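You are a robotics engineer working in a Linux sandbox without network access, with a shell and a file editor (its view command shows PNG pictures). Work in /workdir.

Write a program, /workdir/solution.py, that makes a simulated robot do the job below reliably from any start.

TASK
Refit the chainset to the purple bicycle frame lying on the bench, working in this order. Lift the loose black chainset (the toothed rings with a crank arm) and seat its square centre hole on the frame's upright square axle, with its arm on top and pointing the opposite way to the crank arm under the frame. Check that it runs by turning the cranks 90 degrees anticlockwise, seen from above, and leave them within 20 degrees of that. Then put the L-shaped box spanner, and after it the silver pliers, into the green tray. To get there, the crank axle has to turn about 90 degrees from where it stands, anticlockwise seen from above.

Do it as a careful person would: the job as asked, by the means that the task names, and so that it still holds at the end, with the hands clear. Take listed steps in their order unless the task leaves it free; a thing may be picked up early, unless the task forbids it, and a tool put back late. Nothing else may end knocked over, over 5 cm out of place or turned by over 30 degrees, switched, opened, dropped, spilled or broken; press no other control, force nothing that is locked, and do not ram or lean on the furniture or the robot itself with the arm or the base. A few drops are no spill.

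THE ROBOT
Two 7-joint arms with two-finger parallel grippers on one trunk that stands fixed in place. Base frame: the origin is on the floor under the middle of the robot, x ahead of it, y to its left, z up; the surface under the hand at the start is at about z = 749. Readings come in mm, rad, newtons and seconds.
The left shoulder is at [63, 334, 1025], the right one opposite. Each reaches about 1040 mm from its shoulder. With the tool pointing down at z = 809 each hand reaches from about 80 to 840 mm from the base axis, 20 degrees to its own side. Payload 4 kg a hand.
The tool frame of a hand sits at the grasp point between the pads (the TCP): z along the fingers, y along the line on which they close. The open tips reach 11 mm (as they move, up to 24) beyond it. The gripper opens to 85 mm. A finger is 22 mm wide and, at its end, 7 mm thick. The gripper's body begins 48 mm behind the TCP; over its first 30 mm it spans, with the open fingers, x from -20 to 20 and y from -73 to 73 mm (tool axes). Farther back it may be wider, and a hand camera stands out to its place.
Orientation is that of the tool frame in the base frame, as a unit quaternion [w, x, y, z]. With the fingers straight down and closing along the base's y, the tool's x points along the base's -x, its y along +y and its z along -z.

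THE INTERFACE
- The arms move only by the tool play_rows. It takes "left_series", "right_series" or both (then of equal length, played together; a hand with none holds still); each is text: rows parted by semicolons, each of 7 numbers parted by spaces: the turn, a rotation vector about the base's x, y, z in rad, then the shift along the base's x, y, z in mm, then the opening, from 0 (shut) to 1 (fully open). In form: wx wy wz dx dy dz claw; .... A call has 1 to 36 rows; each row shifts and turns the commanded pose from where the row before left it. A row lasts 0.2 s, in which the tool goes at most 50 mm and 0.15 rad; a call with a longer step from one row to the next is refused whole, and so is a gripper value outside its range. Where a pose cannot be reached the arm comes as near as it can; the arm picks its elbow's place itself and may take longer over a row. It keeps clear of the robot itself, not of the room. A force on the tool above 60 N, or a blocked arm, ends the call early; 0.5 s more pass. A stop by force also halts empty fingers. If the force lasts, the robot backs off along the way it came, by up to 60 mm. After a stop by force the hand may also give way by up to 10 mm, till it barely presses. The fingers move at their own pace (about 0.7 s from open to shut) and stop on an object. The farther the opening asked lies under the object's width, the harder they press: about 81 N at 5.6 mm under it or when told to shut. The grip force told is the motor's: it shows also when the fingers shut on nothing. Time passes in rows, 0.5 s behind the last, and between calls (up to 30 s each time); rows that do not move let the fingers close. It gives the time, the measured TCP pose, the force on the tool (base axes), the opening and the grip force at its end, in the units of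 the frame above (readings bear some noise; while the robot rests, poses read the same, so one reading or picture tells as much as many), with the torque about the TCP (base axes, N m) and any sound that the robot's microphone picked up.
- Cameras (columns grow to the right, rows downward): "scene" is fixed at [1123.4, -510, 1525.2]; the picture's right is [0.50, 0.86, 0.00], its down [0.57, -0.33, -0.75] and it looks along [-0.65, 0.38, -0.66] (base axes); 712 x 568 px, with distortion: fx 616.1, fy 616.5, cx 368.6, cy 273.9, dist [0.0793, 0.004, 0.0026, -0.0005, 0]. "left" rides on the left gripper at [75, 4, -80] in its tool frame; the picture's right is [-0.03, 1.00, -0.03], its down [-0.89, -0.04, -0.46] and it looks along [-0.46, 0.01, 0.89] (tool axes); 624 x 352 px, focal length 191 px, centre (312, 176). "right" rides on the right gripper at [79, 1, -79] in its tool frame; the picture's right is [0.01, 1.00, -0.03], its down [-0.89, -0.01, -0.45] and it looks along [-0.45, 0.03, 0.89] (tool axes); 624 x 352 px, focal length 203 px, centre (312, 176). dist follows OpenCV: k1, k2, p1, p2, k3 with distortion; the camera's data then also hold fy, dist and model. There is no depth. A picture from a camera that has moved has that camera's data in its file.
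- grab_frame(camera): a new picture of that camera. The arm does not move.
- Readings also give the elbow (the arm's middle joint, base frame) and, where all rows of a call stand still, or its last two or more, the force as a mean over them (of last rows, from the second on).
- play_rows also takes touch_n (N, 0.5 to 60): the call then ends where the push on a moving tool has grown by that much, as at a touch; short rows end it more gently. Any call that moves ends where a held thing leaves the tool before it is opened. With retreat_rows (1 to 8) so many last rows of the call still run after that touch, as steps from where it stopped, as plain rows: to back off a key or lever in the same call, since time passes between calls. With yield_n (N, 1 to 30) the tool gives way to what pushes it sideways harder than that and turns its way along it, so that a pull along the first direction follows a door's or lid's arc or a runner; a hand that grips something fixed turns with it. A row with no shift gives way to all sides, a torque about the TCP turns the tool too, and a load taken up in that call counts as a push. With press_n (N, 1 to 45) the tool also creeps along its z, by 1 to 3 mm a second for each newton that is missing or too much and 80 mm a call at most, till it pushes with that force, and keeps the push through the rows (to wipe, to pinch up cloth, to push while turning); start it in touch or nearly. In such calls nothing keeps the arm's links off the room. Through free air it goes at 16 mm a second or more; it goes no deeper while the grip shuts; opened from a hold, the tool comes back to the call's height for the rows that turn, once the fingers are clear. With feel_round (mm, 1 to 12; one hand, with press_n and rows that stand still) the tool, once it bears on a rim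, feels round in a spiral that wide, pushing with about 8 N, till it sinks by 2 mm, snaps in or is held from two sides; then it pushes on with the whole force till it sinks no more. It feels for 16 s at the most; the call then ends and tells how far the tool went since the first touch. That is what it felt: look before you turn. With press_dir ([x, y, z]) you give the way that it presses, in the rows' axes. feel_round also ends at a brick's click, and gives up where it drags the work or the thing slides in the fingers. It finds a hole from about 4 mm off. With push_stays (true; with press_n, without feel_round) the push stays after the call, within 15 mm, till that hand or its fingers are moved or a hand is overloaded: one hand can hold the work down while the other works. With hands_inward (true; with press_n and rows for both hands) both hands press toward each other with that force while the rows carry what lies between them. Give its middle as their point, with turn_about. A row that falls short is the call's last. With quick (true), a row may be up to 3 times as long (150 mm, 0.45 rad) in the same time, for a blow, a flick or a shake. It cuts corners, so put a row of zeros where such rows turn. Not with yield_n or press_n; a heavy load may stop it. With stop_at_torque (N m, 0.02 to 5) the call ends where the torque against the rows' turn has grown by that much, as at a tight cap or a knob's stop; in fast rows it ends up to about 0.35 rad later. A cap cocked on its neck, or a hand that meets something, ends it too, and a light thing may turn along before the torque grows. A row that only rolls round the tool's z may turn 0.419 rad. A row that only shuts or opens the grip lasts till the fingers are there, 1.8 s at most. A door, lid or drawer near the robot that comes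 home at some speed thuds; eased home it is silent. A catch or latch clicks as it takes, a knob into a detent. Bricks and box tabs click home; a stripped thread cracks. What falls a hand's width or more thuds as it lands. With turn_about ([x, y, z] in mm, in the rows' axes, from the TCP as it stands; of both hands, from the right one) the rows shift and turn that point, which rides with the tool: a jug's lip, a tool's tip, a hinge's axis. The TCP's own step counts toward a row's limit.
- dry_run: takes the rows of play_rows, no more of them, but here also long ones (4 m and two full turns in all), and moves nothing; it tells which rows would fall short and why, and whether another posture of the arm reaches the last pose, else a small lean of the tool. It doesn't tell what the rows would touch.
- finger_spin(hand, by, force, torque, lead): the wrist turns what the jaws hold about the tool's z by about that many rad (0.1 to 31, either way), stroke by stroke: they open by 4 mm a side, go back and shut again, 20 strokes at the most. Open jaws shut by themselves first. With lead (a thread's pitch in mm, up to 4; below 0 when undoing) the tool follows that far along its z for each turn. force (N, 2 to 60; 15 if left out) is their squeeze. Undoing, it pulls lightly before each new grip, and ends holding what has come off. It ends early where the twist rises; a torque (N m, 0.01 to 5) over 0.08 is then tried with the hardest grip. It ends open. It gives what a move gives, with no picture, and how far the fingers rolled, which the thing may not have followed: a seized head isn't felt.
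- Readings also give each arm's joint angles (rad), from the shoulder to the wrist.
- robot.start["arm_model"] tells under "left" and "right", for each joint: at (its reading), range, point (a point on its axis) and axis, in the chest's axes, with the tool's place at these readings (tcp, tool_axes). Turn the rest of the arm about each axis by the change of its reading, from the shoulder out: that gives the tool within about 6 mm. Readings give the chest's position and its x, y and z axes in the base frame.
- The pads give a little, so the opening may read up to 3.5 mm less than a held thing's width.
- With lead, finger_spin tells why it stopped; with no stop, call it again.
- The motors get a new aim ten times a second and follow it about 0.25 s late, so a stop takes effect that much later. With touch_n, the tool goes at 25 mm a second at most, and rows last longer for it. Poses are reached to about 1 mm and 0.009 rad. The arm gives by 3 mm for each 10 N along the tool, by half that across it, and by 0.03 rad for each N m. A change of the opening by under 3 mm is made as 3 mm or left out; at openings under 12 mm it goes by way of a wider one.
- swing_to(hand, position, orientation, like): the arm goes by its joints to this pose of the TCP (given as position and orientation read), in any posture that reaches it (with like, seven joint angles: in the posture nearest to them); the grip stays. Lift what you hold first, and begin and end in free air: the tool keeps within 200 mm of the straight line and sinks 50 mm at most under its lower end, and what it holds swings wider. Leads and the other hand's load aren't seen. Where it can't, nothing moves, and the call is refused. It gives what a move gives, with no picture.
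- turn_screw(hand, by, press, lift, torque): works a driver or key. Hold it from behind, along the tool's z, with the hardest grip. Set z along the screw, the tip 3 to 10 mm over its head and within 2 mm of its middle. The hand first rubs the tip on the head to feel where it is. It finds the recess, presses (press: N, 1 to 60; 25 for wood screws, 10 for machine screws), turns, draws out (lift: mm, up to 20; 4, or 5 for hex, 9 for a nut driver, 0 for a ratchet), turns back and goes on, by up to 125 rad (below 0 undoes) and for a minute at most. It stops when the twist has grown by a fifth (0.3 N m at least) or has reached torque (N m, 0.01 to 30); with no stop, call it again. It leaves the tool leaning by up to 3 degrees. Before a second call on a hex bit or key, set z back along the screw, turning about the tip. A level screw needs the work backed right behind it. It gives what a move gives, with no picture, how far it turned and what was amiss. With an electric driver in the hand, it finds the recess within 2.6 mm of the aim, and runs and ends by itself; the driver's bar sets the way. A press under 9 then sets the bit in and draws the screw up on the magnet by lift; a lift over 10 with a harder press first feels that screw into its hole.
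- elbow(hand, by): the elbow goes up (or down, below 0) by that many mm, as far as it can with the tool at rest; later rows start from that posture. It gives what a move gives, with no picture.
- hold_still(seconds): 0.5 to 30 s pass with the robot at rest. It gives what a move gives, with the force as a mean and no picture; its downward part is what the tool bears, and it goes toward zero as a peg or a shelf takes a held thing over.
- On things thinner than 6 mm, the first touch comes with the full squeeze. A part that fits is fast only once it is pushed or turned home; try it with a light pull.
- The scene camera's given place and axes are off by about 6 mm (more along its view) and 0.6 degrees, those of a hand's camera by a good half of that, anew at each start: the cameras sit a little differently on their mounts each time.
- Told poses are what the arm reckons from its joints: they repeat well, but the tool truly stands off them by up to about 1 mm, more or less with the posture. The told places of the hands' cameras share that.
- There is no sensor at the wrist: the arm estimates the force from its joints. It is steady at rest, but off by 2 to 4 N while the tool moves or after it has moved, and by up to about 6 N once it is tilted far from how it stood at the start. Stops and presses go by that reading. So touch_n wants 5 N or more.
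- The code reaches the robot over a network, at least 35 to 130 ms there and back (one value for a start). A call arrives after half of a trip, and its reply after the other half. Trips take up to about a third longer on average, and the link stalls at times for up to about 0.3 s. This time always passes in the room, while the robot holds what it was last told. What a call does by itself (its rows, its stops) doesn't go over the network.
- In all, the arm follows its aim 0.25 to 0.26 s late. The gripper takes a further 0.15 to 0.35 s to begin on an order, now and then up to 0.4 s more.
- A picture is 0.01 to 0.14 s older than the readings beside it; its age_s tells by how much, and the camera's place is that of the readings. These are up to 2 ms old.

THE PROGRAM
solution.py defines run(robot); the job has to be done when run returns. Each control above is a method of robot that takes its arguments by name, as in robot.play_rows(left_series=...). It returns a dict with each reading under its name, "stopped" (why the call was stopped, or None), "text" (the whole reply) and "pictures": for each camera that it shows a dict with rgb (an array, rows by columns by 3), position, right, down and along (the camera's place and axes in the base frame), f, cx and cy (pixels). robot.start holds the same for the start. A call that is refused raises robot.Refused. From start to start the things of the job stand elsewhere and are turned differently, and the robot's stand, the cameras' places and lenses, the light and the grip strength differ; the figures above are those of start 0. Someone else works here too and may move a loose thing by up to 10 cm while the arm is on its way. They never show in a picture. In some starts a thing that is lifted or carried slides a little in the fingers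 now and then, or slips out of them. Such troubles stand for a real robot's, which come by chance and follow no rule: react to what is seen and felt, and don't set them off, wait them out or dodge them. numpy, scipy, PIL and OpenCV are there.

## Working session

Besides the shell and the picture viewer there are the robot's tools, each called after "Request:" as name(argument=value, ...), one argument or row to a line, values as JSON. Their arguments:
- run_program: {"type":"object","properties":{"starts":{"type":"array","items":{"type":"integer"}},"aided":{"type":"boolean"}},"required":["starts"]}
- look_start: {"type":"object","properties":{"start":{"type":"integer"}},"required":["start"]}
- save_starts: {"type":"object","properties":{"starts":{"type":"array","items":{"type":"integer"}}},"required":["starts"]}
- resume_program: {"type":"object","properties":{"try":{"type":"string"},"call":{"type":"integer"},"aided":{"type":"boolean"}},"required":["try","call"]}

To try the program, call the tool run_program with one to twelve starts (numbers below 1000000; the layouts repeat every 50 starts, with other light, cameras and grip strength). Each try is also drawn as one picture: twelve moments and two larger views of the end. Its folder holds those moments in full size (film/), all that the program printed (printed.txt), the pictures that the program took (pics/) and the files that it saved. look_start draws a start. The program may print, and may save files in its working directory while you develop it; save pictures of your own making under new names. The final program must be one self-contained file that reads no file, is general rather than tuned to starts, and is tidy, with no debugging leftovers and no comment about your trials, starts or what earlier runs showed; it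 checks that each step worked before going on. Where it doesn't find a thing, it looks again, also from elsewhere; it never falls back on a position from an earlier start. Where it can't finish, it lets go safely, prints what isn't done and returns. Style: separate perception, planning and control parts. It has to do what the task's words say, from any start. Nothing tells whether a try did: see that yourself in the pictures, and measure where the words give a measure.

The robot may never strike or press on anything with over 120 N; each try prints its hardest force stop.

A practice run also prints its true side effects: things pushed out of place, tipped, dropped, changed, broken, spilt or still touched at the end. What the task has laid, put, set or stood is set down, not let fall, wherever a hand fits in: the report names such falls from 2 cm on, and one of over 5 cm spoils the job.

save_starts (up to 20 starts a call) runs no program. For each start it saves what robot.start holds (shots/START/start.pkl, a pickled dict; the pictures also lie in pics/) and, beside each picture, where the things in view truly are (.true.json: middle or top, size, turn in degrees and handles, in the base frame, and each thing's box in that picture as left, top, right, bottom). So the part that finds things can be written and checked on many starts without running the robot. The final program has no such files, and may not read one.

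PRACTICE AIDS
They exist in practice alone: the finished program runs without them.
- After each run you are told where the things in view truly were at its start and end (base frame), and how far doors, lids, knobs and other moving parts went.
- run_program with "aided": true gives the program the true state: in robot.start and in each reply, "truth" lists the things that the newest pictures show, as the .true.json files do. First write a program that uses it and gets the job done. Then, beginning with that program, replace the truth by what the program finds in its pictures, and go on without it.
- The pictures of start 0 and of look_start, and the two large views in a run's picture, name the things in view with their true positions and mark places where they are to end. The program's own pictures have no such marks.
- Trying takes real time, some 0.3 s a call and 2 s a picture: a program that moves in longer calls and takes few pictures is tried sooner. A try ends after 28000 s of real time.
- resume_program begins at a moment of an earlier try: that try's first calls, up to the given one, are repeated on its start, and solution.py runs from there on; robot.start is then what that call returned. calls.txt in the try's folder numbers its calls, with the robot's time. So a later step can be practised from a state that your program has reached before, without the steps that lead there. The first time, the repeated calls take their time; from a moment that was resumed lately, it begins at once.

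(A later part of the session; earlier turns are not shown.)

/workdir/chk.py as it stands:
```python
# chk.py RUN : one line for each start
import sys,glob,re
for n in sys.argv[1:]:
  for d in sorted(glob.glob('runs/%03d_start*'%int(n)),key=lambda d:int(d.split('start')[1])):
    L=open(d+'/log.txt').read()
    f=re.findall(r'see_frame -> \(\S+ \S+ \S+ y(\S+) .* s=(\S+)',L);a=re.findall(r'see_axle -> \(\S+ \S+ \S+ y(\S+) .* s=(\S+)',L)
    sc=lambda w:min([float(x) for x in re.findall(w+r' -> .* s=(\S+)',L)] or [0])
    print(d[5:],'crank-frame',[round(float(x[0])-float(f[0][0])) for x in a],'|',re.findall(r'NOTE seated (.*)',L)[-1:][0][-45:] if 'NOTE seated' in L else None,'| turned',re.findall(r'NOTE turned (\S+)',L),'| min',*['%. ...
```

Request:
run_program(
  starts=[154,156,157,158,166,171,173,174,180,185,186,209],
)

```text
start 154: the program ran to its end; ended at 237 s after 113 calls; force stops 0; side effects: none; picture: runs/035_start154/film.png
truly, at the start (base frame, mm): crank axle middle [725.0, 34.0, 823.0], turned to 4.5 degrees (shut 0.0, open 360.0); box spanner middle [382.0, -244.0, 768.0], turned -95.0 degrees; tool tray middle [566.0, 241.0, 775.0], turned 178.0 degrees; pliers middle [490.0, -522.0, 760.0], turned 40.0 degrees; crank bolt middle [542.0, -9.0, 767.0], turned -94.0 degrees; chainset middle [650.0, -170.0, 829.0], turned -78.0 degrees; swing arm middle [734.0, 316.0, 859.0], turned to -0.0 degrees (shut 0.0, open 4.0)
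truly, at the end (base frame, mm): crank axle middle [765.0, 80.0, 823.0], turned to 97.5 degrees (shut 0.0, open 360.0); box spanner middle [561.0, 192.0, 772.0], turned -169.0 degrees; tool tray middle [566.0, 241.0, 775.0], turned 178.0 degrees; pliers middle [540.0, 266.0, 764.0], turned -90.0 degrees; derailleur cage middle [532.0, 575.0, 881.0], turned to -0.0 degrees (shut 0.0, open 70.0); spare pedal middle [395.0, -658.0, 766.0], turned -40.0 degrees; pedal middle [526.0, -717.0, 766.0], turned -4.0 degrees; spare pedal platform middle [359.0, -701.0, 766.0], turned to 0.0 degrees (shut 0.0, open 360.0); grease brush middle [625.0, -709.0, 761.0], turned -47.0 degrees; pedal platform middle [521.0, -772.0, 766.0], turned to 0.0 degrees (shut 0.0, open 360.0); swing arm middle [738.0, 317.0, 859.0], turned to -0.0 degrees (shut 0.0, open 4.0)
truly, parts that move: crank axle turns from 0 (shut) to 360 (open) degrees: 4.5 at the start, 4.5 to 97.5 on the way, 97.5 at the end; swing arm turns from 0 (shut) to 4 (open) degrees: -0 at the start, -0 to -0 on the way, -0 at the end; pliers handle turns from -6 (shut) to 32 (open) degrees: -0 at the start, -6 to -0 on the way, -6 at the end; spare pedal platform turns from 0 (shut) to 360 (open) degrees: 0 at the start, 0 to 0 on the way, 0 at the end; pedal platform turns from 0 (shut) to 360 (open) degrees: 0 at the start, 0 to 0 on the way, 0 at the end; derailleur cage turns from 0 (shut) to 70 (open) degrees: -0 at the start, -0 to -0 on the way, -0 at the end; ninth length of chain turns from -100 (shut) to 100 (open) degrees: -0 at the start, -0 to -0 on the way, -0 at the end; tenth length of chain turns from -100 (shut) to 100 (open) degrees: -0 at the start, -0 to -0 on the way, -0 at the end
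Done: getting the arms ready
Done: seating the chainset
Done: turning the cranks
Done: putting the box spanner into the tray
Done: putting the pliers into the tray

start 156: the program ran to its end; ended at 273 s after 131 calls; force stops 0; side effects: none; picture: runs/035_start156/film.png
truly, at the start (base frame, mm): crank axle middle [703.0, 100.0, 829.0], turned to 4.5 degrees (shut 0.0, open 360.0); box spanner middle [366.0, -181.0, 772.0], turned -94.0 degrees; tool tray middle [600.0, 267.0, 779.0], turned -134.0 degrees; pliers middle [502.0, -356.0, 764.0], turned 122.0 degrees; crank bolt middle [516.0, 42.0, 771.0], turned -90.0 degrees
truly, at the end (base frame, mm): crank axle middle [740.0, 147.0, 829.0], turned to 97.3 degrees (shut 0.0, open 360.0); box spanner middle [529.0, 287.0, 776.0], turned 60.0 degrees; tool tray middle [601.0, 268.0, 779.0], turned -134.0 degrees; pliers middle [581.0, 267.0, 768.0], turned -28.0 degrees; derailleur cage middle [496.0, 636.0, 891.0], turned to -0.0 degrees (shut 0.0, open 70.0); pedal middle [482.0, -572.0, 770.0], turned -28.0 degrees; pedal platform middle [456.0, -621.0, 770.0], turned to 0.0 degrees (shut 0.0, open 360.0); swing arm middle [708.0, 383.0, 866.0], turned to -0.0 degrees (shut 0.0, open 4.0); spare pedal middle [395.0, -637.0, 770.0], turned -4.0 degrees; spare pedal platform middle [391.0, -693.0, 770.0], turned to 0.0 degrees (shut 0.0, open 360.0); grease brush middle [632.0, -700.0, 765.0], turned -109.0 degrees; bearing cone middle [733.0, -546.0, 766.0], turned 65.0 degrees
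truly, parts that move: crank axle turns from 0 (shut) to 360 (open) degrees: 4.5 at the start, 4.5 to 97.3 on the way, 97.3 at the end; pedal platform turns from 0 (shut) to 360 (open) degrees: 0 at the start, 0 to 0 on the way, 0 at the end; spare pedal platform turns from 0 (shut) to 360 (open) degrees: 0 at the start, 0 to 0 on the way, 0 at the end; pliers handle turns from -6 (shut) to 32 (open) degrees: -0 at the start, -6 to -0 on the way, -6 at the end; swing arm turns from 0 (shut) to 4 (open) degrees: -0 at the start, -0 to -0 on the way, -0 at the end; derailleur cage turns from 0 (shut) to 70 (open) degrees: -0 at the start, -0 to -0 on the way, -0 at the end; ninth length of chain turns from -100 (shut) to 100 (open) degrees: -0 at the start, -0 to -0 on the way, -0 at the end; tenth length of chain turns from -100 (shut) to 100 (open) degrees: -0 at the start, -0 to -0 on the way, -0 at the end
Done: getting the arms ready
Done: seating the chainset
Done: turning the cranks
Done: putting the box spanner into the tray
Setback: the fingers shut to 0 mm, which does not fit the thing
Done: putting the pliers into the tray

start 157: the program ran to its end; ended at 187 s after 91 calls; force stops 0; side effects: none; picture: runs/035_start157/film.png
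truly, at the start (base frame, mm): crank axle middle [726.0, 90.0, 825.0], turned to 4.5 degrees (shut 0.0, open 360.0); box spanner middle [391.0, -194.0, 770.0], turned -94.0 degrees; tool tray middle [581.0, 296.0, 777.0], turned -61.0 degrees; pliers middle [543.0, -80.0, 762.0], turned 119.0 degrees; chainset middle [665.0, -116.0, 831.0], turned -103.0 degrees; pliers handle middle [538.0, -88.0, 762.0], turned to -0.0 degrees (shut -6.0, open 32.0); crank bolt middle [542.0, 35.0, 769.0], turned -94.0 degrees; duct tape middle [650.0, -183.0, 781.0], turned -107.0 degrees; swing arm middle [728.0, 372.0, 860.0], turned to -0.0 degrees (shut 0.0, open 4.0)
truly, at the end (base frame, mm): crank axle middle [762.0, 136.0, 824.0], turned to 97.5 degrees (shut 0.0, open 360.0); box spanner middle [594.0, 353.0, 774.0], turned -49.0 degrees; tool tray middle [581.0, 296.0, 777.0], turned -61.0 degrees; pliers middle [571.0, 257.0, 766.0], turned 31.0 degrees; derailleur cage middle [512.0, 622.0, 883.0], turned to -0.0 degrees (shut 0.0, open 70.0); pedal middle [519.0, -659.0, 768.0], turned 50.0 degrees; pedal platform middle [562.0, -694.0, 768.0], turned to 0.0 degrees (shut 0.0, open 360.0); spare pedal middle [384.0, -654.0, 768.0], turned -41.0 degrees; swing arm middle [728.0, 372.0, 860.0], turned to -0.0 degrees (shut 0.0, open 4.0); spare pedal platform middle [348.0, -696.0, 768.0], turned to 0.0 degrees (shut 0.0, open 360.0); grease brush middle [672.0, -663.0, 763.0], turned -55.0 degrees
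truly, parts that move: crank axle turns from 0 (shut) to 360 (open) degrees: 4.5 at the start, 4.5 to 97.5 on the way, 97.5 at the end; pliers handle turns from -6 (shut) to 32 (open) degrees: -0 at the start, -6 to -0 on the way, -6 at the end; swing arm turns from 0 (shut) to 4 (open) degrees: -0 at the start, -0 to -0 on the way, -0 at the end; pedal platform turns from 0 (shut) to 360 (open) degrees: 0 at the start, 0 to 0 on the way, 0 at the end; spare pedal platform turns from 0 (shut) to 360 (open) degrees: 0 at the start, 0 to 0 on the way, 0 at the end; eighth length of chain turns from -100 (shut) to 100 (open) degrees: 0 at the start, 0 to 0 on the way, 0 at the end; seventh length of chain turns from -100 (shut) to 100 (open) degrees: 0 at the start, 0 to 0 on the way, 0 at the end; sixth length of chain turns from -100 (shut) to 100 (open) degrees: -0 at the start, -0 to -0 on the way, -0 at the end
Done: getting the arms ready
Done: seating the chainset
Done: turning the cranks
Done: putting the box spanner into the tray
Done: putting the pliers into the tray

start 158: the program ran to its end; ended at 293 s after 145 calls; force stops 0; side effects: none; picture: runs/035_start158/film.png
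truly, at the start (base frame, mm): crank axle middle [651.0, 152.0, 810.0], turned to 4.5 degrees (shut 0.0, open 360.0); box spanner middle [345.0, -162.0, 755.0], turned -88.0 degrees; tool tray middle [453.0, 319.0, 762.0], turned -22.0 degrees; pliers middle [571.0, -370.0, 747.0], turned 164.0 degrees; crank bolt middle [469.0, 75.0, 754.0], turned -80.0 degrees; swing arm middle [626.0, 433.0, 846.0], turned to -0.0 degrees (shut 0.0, open 4.0); chainset middle [620.0, -106.0, 816.0], turned -72.0 degrees
truly, at the end (base frame, mm): crank axle middle [683.0, 201.0, 810.0], turned to 97.4 degrees (shut 0.0, open 360.0); box spanner middle [449.0, 331.0, 759.0], turned 159.0 degrees; tool tray middle [453.0, 319.0, 762.0], turned -22.0 degrees; pliers middle [395.0, 316.0, 751.0], turned 70.0 degrees; swing arm middle [626.0, 433.0, 846.0], turned to -0.0 degrees (shut 0.0, open 4.0); pedal middle [481.0, -568.0, 753.0], turned 65.0 degrees; pedal platform middle [531.0, -592.0, 753.0], turned to 0.0 degrees (shut 0.0, open 360.0); spare pedal middle [393.0, -611.0, 753.0], turned 3.0 degrees; spare pedal platform middle [396.0, -666.0, 753.0], turned to 0.0 degrees (shut 0.0, open 360.0); grease brush middle [654.0, -588.0, 748.0], turned -72.0 degrees
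truly, parts that move: crank axle turns from 0 (shut) to 360 (open) degrees: 4.5 at the start, 4.5 to 97.4 on the way, 97.4 at the end; swing arm turns from 0 (shut) to 4 (open) degrees: -0 at the start, -0 to -0 on the way, -0 at the end; pedal platform turns from 0 (shut) to 360 (open) degrees: 0 at the start, 0 to 0 on the way, 0 at the end; spare pedal platform turns from 0 (shut) to 360 (open) degrees: 0 at the start, 0 to 0 on the way, 0 at the end; pliers handle turns from -6 (shut) to 32 (open) degrees: -0 at the start, -6 to -0 on the way, -6 at the end; ninth length of chain turns from -100 (shut) to 100 (open) degrees: -0 at the start, -0 to -0 on the way, -0 at the end; seventh length of chain turns from -100 (shut) to 100 (open) degrees: 0 at the start, 0 to 0 on the way, 0 at the end; sixth length of chain turns from -100 (shut) to 100 (open) degrees: -0 at the start, -0 to -0 on the way, -0 at the end
Done: getting the arms ready
Done: seating the chainset
Done: turning the cranks
Setback: the left arm stopped: stopped in row 6 (left hand): the held thing left the tool; the commanded pose is now the measured one
Setback: the left arm stopped: stopped in row 9 (left hand): the held thing left the tool; the commanded pose is now the measured one
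Done: putting the box spanner into the tray
Done: putting the pliers into the tray

start 166: the program ran to its end; ended at 271 s after 133 calls; force stops 0; side effects: none; picture: runs/035_start166/film.png
truly, at the start (base frame, mm): crank axle middle [685.0, 73.0, 824.0], turned to 0.1 degrees (shut 0.0, open 360.0); box spanner middle [340.0, -194.0, 769.0], turned -96.0 degrees; tool tray middle [536.0, 273.0, 776.0], turned -17.0 degrees; pliers middle [412.0, -502.0, 761.0], turned 27.0 degrees; crank bolt middle [494.0, 19.0, 768.0], turned -87.0 degrees; chainset middle [602.0, -172.0, 830.0], turned -78.0 degrees; swing arm middle [704.0, 354.0, 859.0], turned to -0.0 degrees (shut 0.0, open 4.0)
truly, at the end (base frame, mm): crank axle middle [727.0, 113.0, 823.0], turned to 92.8 degrees (shut 0.0, open 360.0); box spanner middle [508.0, 235.0, 773.0], turned 175.0 degrees; tool tray middle [536.0, 273.0, 776.0], turned -17.0 degrees; pliers middle [504.0, 311.0, 765.0], turned -105.0 degrees; pedal middle [424.0, -684.0, 767.0], turned 53.0 degrees; swing arm middle [704.0, 354.0, 859.0], turned to -0.0 degrees (shut 0.0, open 4.0); pedal platform middle [468.0, -717.0, 767.0], turned to 0.0 degrees (shut 0.0, open 360.0); spare pedal middle [362.0, -683.0, 767.0], turned -2.0 degrees; grease brush middle [621.0, -696.0, 762.0], turned -71.0 degrees; spare pedal platform middle [361.0, -738.0, 767.0], turned to 0.0 degrees (shut 0.0, open 360.0)
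truly, parts that move: crank axle turns from 0 (shut) to 360 (open) degrees: 0.1 at the start, 0.1 to 92.8 on the way, 92.8 at the end; swing arm turns from 0 (shut) to 4 (open) degrees: -0 at the start, -0 to -0 on the way, -0 at the end; pliers handle turns from -6 (shut) to 32 (open) degrees: -0 at the start, -6 to -0 on the way, -6 at the end; pedal platform turns from 0 (shut) to 360 (open) degrees: 0 at the start, 0 to 0 on the way, 0 at the end; spare pedal platform turns from 0 (shut) to 360 (open) degrees: 0 at the start, 0 to 0 on the way, 0 at the end; ninth length of chain turns from -100 (shut) to 100 (open) degrees: -0 at the start, -0 to -0 on the way, -0 at the end; tenth length of chain turns from -100 (shut) to 100 (open) degrees: -0 at the start, -0 to -0 on the way, -0 at the end; eighth length of chain turns from -100 (shut) to 100 (open) degrees: 0 at the start, 0 to 0 on the way, 0 at the end
Done: getting the arms ready
Done: seating the chainset
Done: turning the cranks
Done: putting the box spanner into the tray
Setback: the right arm stopped: stopped in row 6 (right hand): the held thing left the tool; the commanded pose is now the measured one
Done: putting the pliers into the tray

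start 171: the program ran to its end; ended at 440 s after 194 calls; force stops 0; side effects: none; picture: runs/035_start171/film.png
truly, at the start (base frame, mm): crank axle middle [738.0, 30.0, 812.0], turned to 0.1 degrees (shut 0.0, open 360.0); box spanner middle [383.0, -225.0, 754.0], turned -99.0 degrees; tool tray middle [615.0, 230.0, 761.0], turned -160.0 degrees; pliers middle [549.0, -397.0, 746.0], turned 95.0 degrees; crank bolt middle [531.0, 0.0, 753.0], turned -94.0 degrees; chainset middle [664.0, -210.0, 815.0], turned -111.0 degrees; duct tape middle [646.0, -263.0, 765.0], turned -111.0 degrees; pliers handle middle [542.0, -401.0, 747.0], turned to -0.0 degrees (shut -6.0, open 32.0); swing arm middle [767.0, 310.0, 849.0], turned to -0.0 degrees (shut 0.0, open 4.0)
truly, at the end (base frame, mm): crank axle middle [782.0, 69.0, 812.0], turned to 92.0 degrees (shut 0.0, open 360.0); box spanner middle [575.0, 269.0, 758.0], turned -173.0 degrees; tool tray middle [616.0, 229.0, 761.0], turned -160.0 degrees; pliers middle [588.0, 189.0, 750.0], turned -67.0 degrees; derailleur cage middle [575.0, 578.0, 873.0], turned to -0.0 degrees (shut 0.0, open 70.0); pedal middle [476.0, -644.0, 752.0], turned 41.0 degrees; pedal platform middle [513.0, -685.0, 752.0], turned to 0.0 degrees (shut 0.0, open 360.0); spare pedal middle [363.0, -648.0, 752.0], turned 35.0 degrees; spare pedal platform middle [395.0, -693.0, 752.0], turned to 0.0 degrees (shut 0.0, open 360.0); grease brush middle [594.0, -718.0, 747.0], turned -91.0 degrees
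truly, parts that move: crank axle turns from 0 (shut) to 360 (open) degrees: 0.1 at the start, -0.6 to 92.4 on the way, 92 at the end; pliers handle turns from -6 (shut) to 32 (open) degrees: -0 at the start, -6 to -0 on the way, -6 at the end; swing arm turns from 0 (shut) to 4 (open) degrees: -0 at the start, -0 to -0 on the way, -0 at the end; pedal platform turns from 0 (shut) to 360 (open) degrees: 0 at the start, 0 to 0 on the way, 0 at the end; spare pedal platform turns from 0 (shut) to 360 (open) degrees: 0 at the start, 0 to 0 on the way, 0 at the end; derailleur cage turns from 0 (shut) to 70 (open) degrees: -0 at the start, -0 to -0 on the way, -0 at the end; ninth length of chain turns from -100 (shut) to 100 (open) degrees: -0 at the start, -0 to -0 on the way, -0 at the end; tenth length of chain turns from -100 (shut) to 100 (open) degrees: -0 at the start, -0 to -0 on the way, -0 at the end
Done: getting the arms ready
Done: seating the chainset
Done: turning the cranks
Setback: the left arm stopped: stopped in row 8 (left hand): the held thing left the tool; the commanded pose is now the measured one
Setback: the left arm stopped: stopped in row 5 (left hand): the held thing left the tool; the commanded pose is now the measured one
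Done: putting the box spanner into the tray
Setback: the right arm stopped: stopped in row 4 (right hand): the held thing left the tool; the commanded pose is now the measured one
Setback: the right arm stopped: stopped in row 5 (right hand): the held thing left the tool; the commanded pose is now the measured one
Done: putting the pliers into the tray

start 173: the program ran to its end; ended at 208 s after 96 calls; force stops 0; side effects: none; picture: runs/035_start173/film.png
truly, at the start (base frame, mm): crank axle middle [663.0, -49.0, 808.0], turned to 4.5 degrees (shut 0.0, open 360.0); box spanner middle [295.0, -288.0, 753.0], turned -101.0 degrees; tool tray middle [553.0, 158.0, 761.0], turned -3.0 degrees; pliers middle [353.0, -468.0, 746.0], turned -84.0 degrees; chainset middle [563.0, -246.0, 814.0], turned -101.0 degrees; duct tape middle [543.0, -323.0, 765.0], turned -104.0 degrees; pliers handle middle [361.0, -464.0, 746.0], turned to -0.0 degrees (shut -6.0, open 32.0); crank bolt middle [461.0, -63.0, 752.0], turned -92.0 degrees
truly, at the end (base frame, mm): crank axle middle [705.0, -10.0, 808.0], turned to 95.6 degrees (shut 0.0, open 360.0); box spanner middle [523.0, 112.0, 757.0], turned -171.0 degrees; tool tray middle [553.0, 158.0, 761.0], turned -3.0 degrees; pliers middle [504.0, 192.0, 750.0], turned -92.0 degrees; derailleur cage middle [518.0, 506.0, 867.0], turned to -0.0 degrees (shut 0.0, open 70.0)
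truly, parts that move: crank axle turns from 0 (shut) to 360 (open) degrees: 4.5 at the start, 3.9 to 95.6 on the way, 95.6 at the end; pliers handle turns from -6 (shut) to 32 (open) degrees: -0 at the start, -6 to -0 on the way, -6 at the end; swing arm turns from 0 (shut) to 4 (open) degrees: -0 at the start, -0 to -0 on the way, -0 at the end; derailleur cage turns from 0 (shut) to 70 (open) degrees: -0 at the start, -0 to -0 on the way, -0 at the end; ninth length of chain turns from -100 (shut) to 100 (open) degrees: -0 at the start, -0 to -0 on the way, -0 at the end; tenth length of chain turns from -100 (shut) to 100 (open) degrees: -0 at the start, -0 to -0 on the way, -0 at the end; eighth length of chain turns from -100 (shut) to 100 (open) degrees: 0 at the start, 0 to 0 on the way, 0 at the end; seventh length of chain turns from -100 (shut) to 100 (open) degrees: 0 at the start, 0 to 0 on the way, 0 at the end
Done: getting the arms ready
Done: seating the chainset
Done: turning the cranks
Done: putting the box spanner into the tray
Done: putting the pliers into the tray

start 174: the program ran to its end; ended at 351 s after 164 calls; force stops 0; side effects: none; picture: runs/035_start174/film.png
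truly, at the start (base frame, mm): crank axle middle [749.0, 8.0, 820.0], turned to 4.5 degrees (shut 0.0, open 360.0); box spanner middle [382.0, -232.0, 765.0], turned -100.0 degrees; tool tray middle [623.0, 194.0, 772.0], turned -54.0 degrees; pliers middle [396.0, -520.0, 757.0], turned -162.0 degrees; crank bolt middle [551.0, -10.0, 764.0], turned -91.0 degrees; chainset middle [665.0, -203.0, 826.0], turned -95.0 degrees
truly, at the end (base frame, mm): crank axle middle [791.0, 49.0, 819.0], turned to 97.7 degrees (shut 0.0, open 360.0); box spanner middle [594.0, 218.0, 769.0], turned -53.0 degrees; tool tray middle [623.0, 194.0, 772.0], turned -54.0 degrees; pliers middle [647.0, 204.0, 761.0], turned 39.0 degrees; pedal middle [408.0, -672.0, 763.0], turned 49.0 degrees; pedal platform middle [450.0, -708.0, 763.0], turned to 0.0 degrees (shut 0.0, open 360.0); spare pedal middle [314.0, -675.0, 763.0], turned -10.0 degrees
truly, parts that move: crank axle turns from 0 (shut) to 360 (open) degrees: 4.5 at the start, 4.5 to 97.8 on the way, 97.7 at the end; pliers handle turns from -6 (shut) to 32 (open) degrees: -0 at the start, -6 to -0 on the way, -6 at the end; pedal platform turns from 0 (shut) to 360 (open) degrees: 0 at the start, 0 to 0 on the way, 0 at the end; swing arm turns from 0 (shut) to 4 (open) degrees: -0 at the start, -0 to -0 on the way, -0 at the end; derailleur cage turns from 0 (shut) to 70 (open) degrees: -0 at the start, -0 to -0 on the way, -0 at the end; ninth length of chain turns from -100 (shut) to 100 (open) degrees: -0 at the start, -0 to -0 on the way, -0 at the end; tenth length of chain turns from -100 (shut) to 100 (open) degrees: -0 at the start, -0 to -0 on the way, -0 at the end; eighth length of chain turns from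 -100 (shut) to 100 (open) degrees: 0 at the start, 0 to 0 on the way, 0 at the end
Done: getting the arms ready
Done: seating the chainset
Done: turning the cranks
Done: putting the box spanner into the tray
Setback: the fingers shut to 0 mm, which does not fit the thing
Setback: the left arm stopped: stopped in row 12 (left hand): the held thing left the tool; the commanded pose is now the measured one
Done: putting the pliers into the tray

start 180: the program ran to its end; ended at 272 s after 131 calls; force stops 0; side effects: none; picture: runs/035_start180/film.png
truly, at the start (base frame, mm): crank axle middle [639.0, 122.0, 821.0], turned to 0.1 degrees (shut 0.0, open 360.0); box spanner middle [329.0, -185.0, 764.0], turned -89.0 degrees; tool tray middle [417.0, 334.0, 772.0], turned 178.0 degrees; pliers middle [505.0, -308.0, 757.0], turned 80.0 degrees; chainset middle [611.0, -116.0, 825.0], turned -94.0 degrees; crank bolt middle [445.0, 51.0, 763.0], turned -88.0 degrees; pliers handle middle [496.0, -311.0, 757.0], turned to -0.0 degrees (shut -6.0, open 32.0); duct tape middle [610.0, -175.0, 776.0], turned -92.0 degrees; swing arm middle [625.0, 404.0, 857.0], turned to -0.0 degrees (shut 0.0, open 4.0)
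truly, at the end (base frame, mm): crank axle middle [676.0, 169.0, 820.0], turned to 92.5 degrees (shut 0.0, open 360.0); box spanner middle [395.0, 320.0, 768.0], turned -1.0 degrees; tool tray middle [417.0, 333.0, 772.0], turned 178.0 degrees; pliers middle [428.0, 357.0, 761.0], turned -91.0 degrees; derailleur cage middle [395.0, 641.0, 879.0], turned to -0.0 degrees (shut 0.0, open 70.0); swing arm middle [626.0, 405.0, 856.0], turned to -0.0 degrees (shut 0.0, open 4.0); pedal middle [510.0, -656.0, 763.0], turned 2.0 degrees; spare pedal middle [385.0, -580.0, 763.0], turned -41.0 degrees; pedal platform middle [513.0, -711.0, 763.0], turned to 0.0 degrees (shut 0.0, open 360.0); spare pedal platform middle [348.0, -621.0, 763.0], turned to 0.0 degrees (shut 0.0, open 360.0); grease brush middle [643.0, -647.0, 758.0], turned -140.0 degrees; pliers handle middle [435.0, 358.0, 761.0], turned to -6.0 degrees (shut -6.0, open 32.0)
truly, parts that move: crank axle turns from 0 (shut) to 360 (open) degrees: 0.1 at the start, 0.1 to 92.5 on the way, 92.5 at the end; pliers handle turns from -6 (shut) to 32 (open) degrees: -0 at the start, -6 to -0 on the way, -6 at the end; swing arm turns from 0 (shut) to 4 (open) degrees: -0 at the start, -0 to -0 on the way, -0 at the end; pedal platform turns from 0 (shut) to 360 (open) degrees: 0 at the start, 0 to 0 on the way, 0 at the end; spare pedal platform turns from 0 (shut) to 360 (open) degrees: 0 at the start, 0 to 0 on the way, 0 at the end; eighth length of chain turns from -100 (shut) to 100 (open) degrees: 0 at the start, 0 to 0 on the way, 0 at the end; ninth length of chain turns from -100 (shut) to 100 (open) degrees: -0 at the start, -0 to -0 on the way, -0 at the end; derailleur cage turns from 0 (shut) to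 70 (open) degrees: -0 at the start, -0 to -0 on the way, -0 at the end
Done: getting the arms ready
Done: seating the chainset
Done: turning the cranks
Done: putting the box spanner into the tray
Setback: the fingers shut to 0 mm, which does not fit the thing
Done: putting the pliers into the tray

start 185: the program ran to its end; ended at 233 s after 115 calls; force stops 0; side effects: none; picture: runs/035_start185/film.png
truly, at the start (base frame, mm): crank axle middle [648.0, 168.0, 817.0], turned to 4.5 degrees (shut 0.0, open 360.0); box spanner middle [346.0, -149.0, 762.0], turned -87.0 degrees; tool tray middle [462.0, 270.0, 770.0], turned -158.0 degrees; pliers middle [436.0, -433.0, 755.0], turned -41.0 degrees; chainset middle [599.0, -30.0, 823.0], turned -87.0 degrees; crank bolt middle [465.0, 103.0, 761.0], turned -88.0 degrees; duct tape middle [605.0, -105.0, 774.0], turned -82.0 degrees; swing arm middle [620.0, 449.0, 853.0], turned to -0.0 degrees (shut 0.0, open 4.0); pliers handle middle [438.0, -424.0, 755.0], turned to -0.0 degrees (shut -6.0, open 32.0)
truly, at the end (base frame, mm): crank axle middle [680.0, 217.0, 817.0], turned to 97.1 degrees (shut 0.0, open 360.0); box spanner middle [413.0, 257.0, 766.0], turned 11.0 degrees; tool tray middle [462.0, 270.0, 770.0], turned -158.0 degrees; pliers middle [448.0, 297.0, 759.0], turned 101.0 degrees; swing arm middle [620.0, 449.0, 853.0], turned to -0.0 degrees (shut 0.0, open 4.0); pedal middle [566.0, -593.0, 761.0], turned 18.0 degrees; pedal platform middle [583.0, -646.0, 761.0], turned to 0.0 degrees (shut 0.0, open 360.0); spare pedal middle [392.0, -613.0, 761.0], turned -38.0 degrees; spare pedal platform middle [358.0, -657.0, 761.0], turned to 0.0 degrees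 (shut 0.0, open 360.0); grease brush middle [680.0, -556.0, 756.0], turned -99.0 degrees; chainset middle [602.0, 198.0, 934.0], turned 14.0 degrees; rack bolt middle [490.0, -778.0, 758.0], turned -81.0 degrees; rack bolt middle [533.0, -777.0, 758.0], turned -69.0 degrees
truly, parts that move: crank axle turns from 0 (shut) to 360 (open) degrees: 4.5 at the start, 4.5 to 97.1 on the way, 97.1 at the end; swing arm turns from 0 (shut) to 4 (open) degrees: -0 at the start, -0 to -0 on the way, -0 at the end; pliers handle turns from -6 (shut) to 32 (open) degrees: -0 at the start, -6 to -0 on the way, -6 at the end; pedal platform turns from 0 (shut) to 360 (open) degrees: 0 at the start, 0 to 0 on the way, 0 at the end; spare pedal platform turns from 0 (shut) to 360 (open) degrees: 0 at the start, 0 to 0 on the way, 0 at the end; seventh length of chain turns from -100 (shut) to 100 (open) degrees: 0 at the start, 0 to 0 on the way, 0 at the end; thirteenth length of chain turns from -100 (shut) to 100 (open) degrees: -0 at the start, -0 to -0 on the way, -0 at the end; eighth length of chain turns from -100 (shut) to 100 (open) degrees: 0 at the start, 0 to 0 on the way, 0 at the end
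Done: getting the arms ready
Done: seating the chainset
Done: turning the cranks
Done: putting the box spanner into the tray
Done: putting the pliers into the tray

start 186: the program ran to its end; ended at 228 s after 110 calls; force stops 0; side effects: none; picture: runs/035_start186/film.png
truly, at the start (base frame, mm): crank axle middle [742.0, 44.0, 823.0], turned to 0.0 degrees (shut 0.0, open 360.0); box spanner middle [382.0, -202.0, 768.0], turned -100.0 degrees; tool tray middle [595.0, 238.0, 776.0], turned -28.0 degrees; pliers middle [366.0, -446.0, 761.0], turned -98.0 degrees; crank bolt middle [553.0, 25.0, 767.0], turned -96.0 degrees; swing arm middle [778.0, 324.0, 859.0], turned to -0.0 degrees (shut 0.0, open 4.0)
truly, at the end (base frame, mm): crank axle middle [787.0, 82.0, 823.0], turned to 93.0 degrees (shut 0.0, open 360.0); box spanner middle [559.0, 247.0, 772.0], turned -29.0 degrees; tool tray middle [595.0, 238.0, 776.0], turned -28.0 degrees; pliers middle [615.0, 253.0, 765.0], turned 66.0 degrees; derailleur cage middle [592.0, 596.0, 881.0], turned to -0.0 degrees (shut 0.0, open 70.0); pedal middle [451.0, -695.0, 767.0], turned 3.0 degrees; grease brush middle [590.0, -685.0, 762.0], turned -34.0 degrees; spare pedal middle [341.0, -628.0, 767.0], turned -50.0 degrees; pedal platform middle [454.0, -750.0, 767.0], turned to 0.0 degrees (shut 0.0, open 360.0); spare pedal platform middle [299.0, -664.0, 767.0], turned to 0.0 degrees (shut 0.0, open 360.0)
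truly, parts that move: crank axle turns from 0 (shut) to 360 (open) degrees: 0 at the start, 0 to 93 on the way, 93 at the end; swing arm turns from 0 (shut) to 4 (open) degrees: -0 at the start, -0 to -0 on the way, -0 at the end; pliers handle turns from -6 (shut) to 32 (open) degrees: -0 at the start, -1.3 to -0 on the way, -1.3 at the end; pedal platform turns from 0 (shut) to 360 (open) degrees: 0 at the start, 0 to 0 on the way, 0 at the end; spare pedal platform turns from 0 (shut) to 360 (open) degrees: 0 at the start, 0 to 0 on the way, 0 at the end; derailleur cage turns from 0 (shut) to 70 (open) degrees: -0 at the start, -0 to -0 on the way, -0 at the end; eighth length of chain turns from -100 (shut) to 100 (open) degrees: 0 at the start, 0 to 0 on the way, 0 at the end; seventh length of chain turns from -100 (shut) to 100 (open) degrees: 0 at the start, 0 to 0 on the way, 0 at the end
Done: getting the arms ready
Done: seating the chainset
Done: turning the cranks
Done: putting the box spanner into the tray
Done: putting the pliers into the tray

start 209: the program ran to its end; ended at 262 s after 120 calls; force stops 0; side effects: none; picture: runs/035_start209/film.png
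truly, at the start (base frame, mm): crank axle middle [650.0, -7.0, 815.0], turned to 4.5 degrees (shut 0.0, open 360.0); box spanner middle [285.0, -252.0, 760.0], turned -99.0 degrees; tool tray middle [470.0, 205.0, 767.0], turned 150.0 degrees; pliers middle [341.0, -563.0, 752.0], turned 45.0 degrees; chainset middle [558.0, -200.0, 821.0], turned -94.0 degrees; duct tape middle [547.0, -266.0, 771.0], turned -98.0 degrees; crank bolt middle [444.0, -47.0, 759.0], turned -90.0 degrees
truly, at the end (base frame, mm): crank axle middle [691.0, 34.0, 815.0], turned to 96.6 degrees (shut 0.0, open 360.0); box spanner middle [451.0, 206.0, 764.0], turned -28.0 degrees; tool tray middle [470.0, 205.0, 767.0], turned 150.0 degrees; pliers middle [504.0, 214.0, 756.0], turned -123.0 degrees; derailleur cage middle [496.0, 545.0, 873.0], turned to -0.0 degrees (shut 0.0, open 70.0); bearing cone middle [662.0, -646.0, 754.0], turned 56.0 degrees; pedal middle [341.0, -661.0, 758.0], turned 21.0 degrees; pedal platform middle [361.0, -712.0, 758.0], turned to 0.0 degrees (shut 0.0, open 360.0)
truly, parts that move: crank axle turns from 0 (shut) to 360 (open) degrees: 4.5 at the start, 4.5 to 96.6 on the way, 96.6 at the end; pliers handle turns from -6 (shut) to 32 (open) degrees: -0 at the start, -6 to -0 on the way, -6 at the end; pedal platform turns from 0 (shut) to 360 (open) degrees: 0 at the start, 0 to 0 on the way, 0 at the end; swing arm turns from 0 (shut) to 4 (open) degrees: -0 at the start, -0 to -0 on the way, -0 at the end; derailleur cage turns from 0 (shut) to 70 (open) degrees: -0 at the start, -0 to -0 on the way, -0 at the end; fourth length of chain turns from -100 (shut) to 100 (open) degrees: 0 at the start, 0 to 0 on the way, 0 at the end; ninth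 length of chain turns from -100 (shut) to 100 (open) degrees: -0 at the start, -0 to -0 on the way, -0 at the end; tenth length of chain turns from -100 (shut) to 100 (open) degrees: -0 at the start, -0 to -0 on the way, -0 at the end
Done: getting the arms ready
Done: seating the chainset
Done: turning the cranks
Done: putting the box spanner into the tray
Setback: the right arm stopped: stopped in row 5 (right hand): the held thing left the tool; the commanded pose is now the measured one
Done: putting the pliers into the tray
```

```bash
cd /workdir && python3 chk.py 35; python3 depth.py 35; wc -l src/*.py; grep -n "_note" src/*.py
```

```text
035_start154 crank-frame [-90] | snap [2.6 1.2 1. ] | turned ['92.02'] | min 0.42 0.88 0.97 0.70 0.93 0.64 0.83 0.75 | 2nd touch 0
035_start156 crank-frame [-90] | snap [0.6 0.6 0.6] | turned ['92.28'] | min 0.39 0.94 0.90 0.68 0.62 0.48 0.75 0.85 | 2nd touch 1
035_start157 crank-frame [-90] | snap [-0.6 -0.6 -0.7] | turned ['92.17'] | min 0.43 0.88 0.92 0.83 0.83 0.33 0.83 0.76 | 2nd touch 0
035_start158 crank-frame [-90] | snap [ 0.3 -0.2  1.1] | turned ['92.09'] | min 0.50 0.93 0.97 0.84 0.91 0.92 0.70 0.59 | 2nd touch 0
035_start166 crank-frame [-94] | snap [-0.1  0.2  0.9] | turned ['91.82'] | min 0.42 0.98 0.95 0.76 0.93 0.81 0.81 0.74 | 2nd touch 0
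035_start171 crank-frame [-95] | snap [0.6 0.3 0.9] | turned ['92.06'] | min 0.57 0.93 0.91 0.74 0.58 0.50 0.76 0.73 | 2nd touch 0
035_start173 crank-frame [-91] | snap [ 0.9 -0.3  1.8] | turned ['91.18'] | min 0.52 0.97 0.93 0.72 0.79 0.84 0.82 0.89 | 2nd touch 0
035_start174 crank-frame [-90] |  [-0.7 -0.3  1.1] | turned ['92.10'] | min 0.45 0.96 0.93 0.65 0.96 0.71 0.72 0.84 | 2nd touch 1
035_start180 crank-frame [-94] | snap [0.4 1.7 0.1] | turned ['91.47'] | min 0.43 0.91 0.89 0.76 0.93 0.58 0.76 0.81 | 2nd touch 1
035_start185 crank-frame [-89] | snap [-0.3 -0.2  0.2] | turned ['91.78'] | min 0.42 0.79 0.95 0.83 0.96 0.60 0.85 0.71 | 2nd touch 0
035_start186 crank-frame [-94] | snap [-0.3 -0.7  2.3] | turned ['91.79'] | min 0.49 0.97 0.97 0.80 0.96 0.83 0.82 0.84 | 2nd touch 0
035_start209 crank-frame [-91] | snap [ 0.1 -0.2  0.5] | turned ['91.82'] | min 0.56 0.93 0.93 0.64 0.52 0.54 0.80 0.82 | 2nd touch 0
35 154 edge-frame -383 Sl d99(31>224) n0/32 | Pr d128(155>128) n0/17 | Pl d102(131>205) n0/31
35 156 edge-frame -385 Sl d82(31>234) n2/36 | Pr d134(180>134) n0/15 | Pl d105(121>196) n0/37
35 157 edge-frame -386 Sl d100(35>232) n0/33 | Pl d88(193>104) n1/37
35 158 edge-frame -380 Sl d95(28>146) n0/33 | Sl d96(101>146) n0/32 | Sl d105(95>214) n0/31 | Pr d137(253>137) n0/27 | Pl d97(136>132) n0/35
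35 166 edge-frame -382 Sl d99(32>208) n0/35 | Pr d134(134>134) n0/17 | Pr d132(132>134) n0/17 | Pl d104(131>201) n0/35
35 171 edge-frame -382 Sl d99(29>219) n0/32 | Sl d99(42>207) n0/35 | Sl d103(68>207) n0/34 | Pr d135(221>135) n0/15 | Pr d134(164>134) n0/23 | Pl d76(134>223) n4/36
35 173 edge-frame -391 Sl d100(38>242) n0/32 | Pr d81(148>219) n3/37
35 174 edge-frame -385 Sl d97(32>181) n0/32 | Pr d106(104>143) n0/28 | Pr d133(130>174) n0/23 | Pl d87(177>251) n1/31 | Pl d100(136>252) n0/33
35 180 edge-frame -385 Sl d99(32>142) n0/35 | Pr d109(207>109) n0/21 | Pl d99(90>200) n0/31
35 185 edge-frame -387 Sr d99(37>151) n0/26 | Pr d125(125>128) n0/16 | Pl d99(127>193) n0/37
35 186 edge-frame -375 Sl d93(29>151) n0/35 | Pr d102(77>138) n0/20 | Pl d91(138>211) n0/31
35 209 edge-frame -391 Sl d100(35>157) n0/33 | Pr d91(129>118) n0/37 | Pr d90(105>93) n0/37
   95 src/a_geometry.py
  243 src/b_shapes.py
  348 src/c_perception.py
  302 src/d_planning.py
  169 src/e_control.py
  456 src/f_job.py
   55 src/z_dev.py
 1668 total
src/f_job.py:150:                _note("second", angle, second)
src/f_job.py:261:        _note("seated", hand.sounds, chainset.p - self.seat.p)
src/f_job.py:297:        _note("turned", wrap(self.cranks.yaw - self.first_yaw), seen.pose.p - self.seat.p)
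src/z_dev.py:14:def _note(*a): _LOG.append('NOTE '+' '.join(map(_fmt,a)))
```

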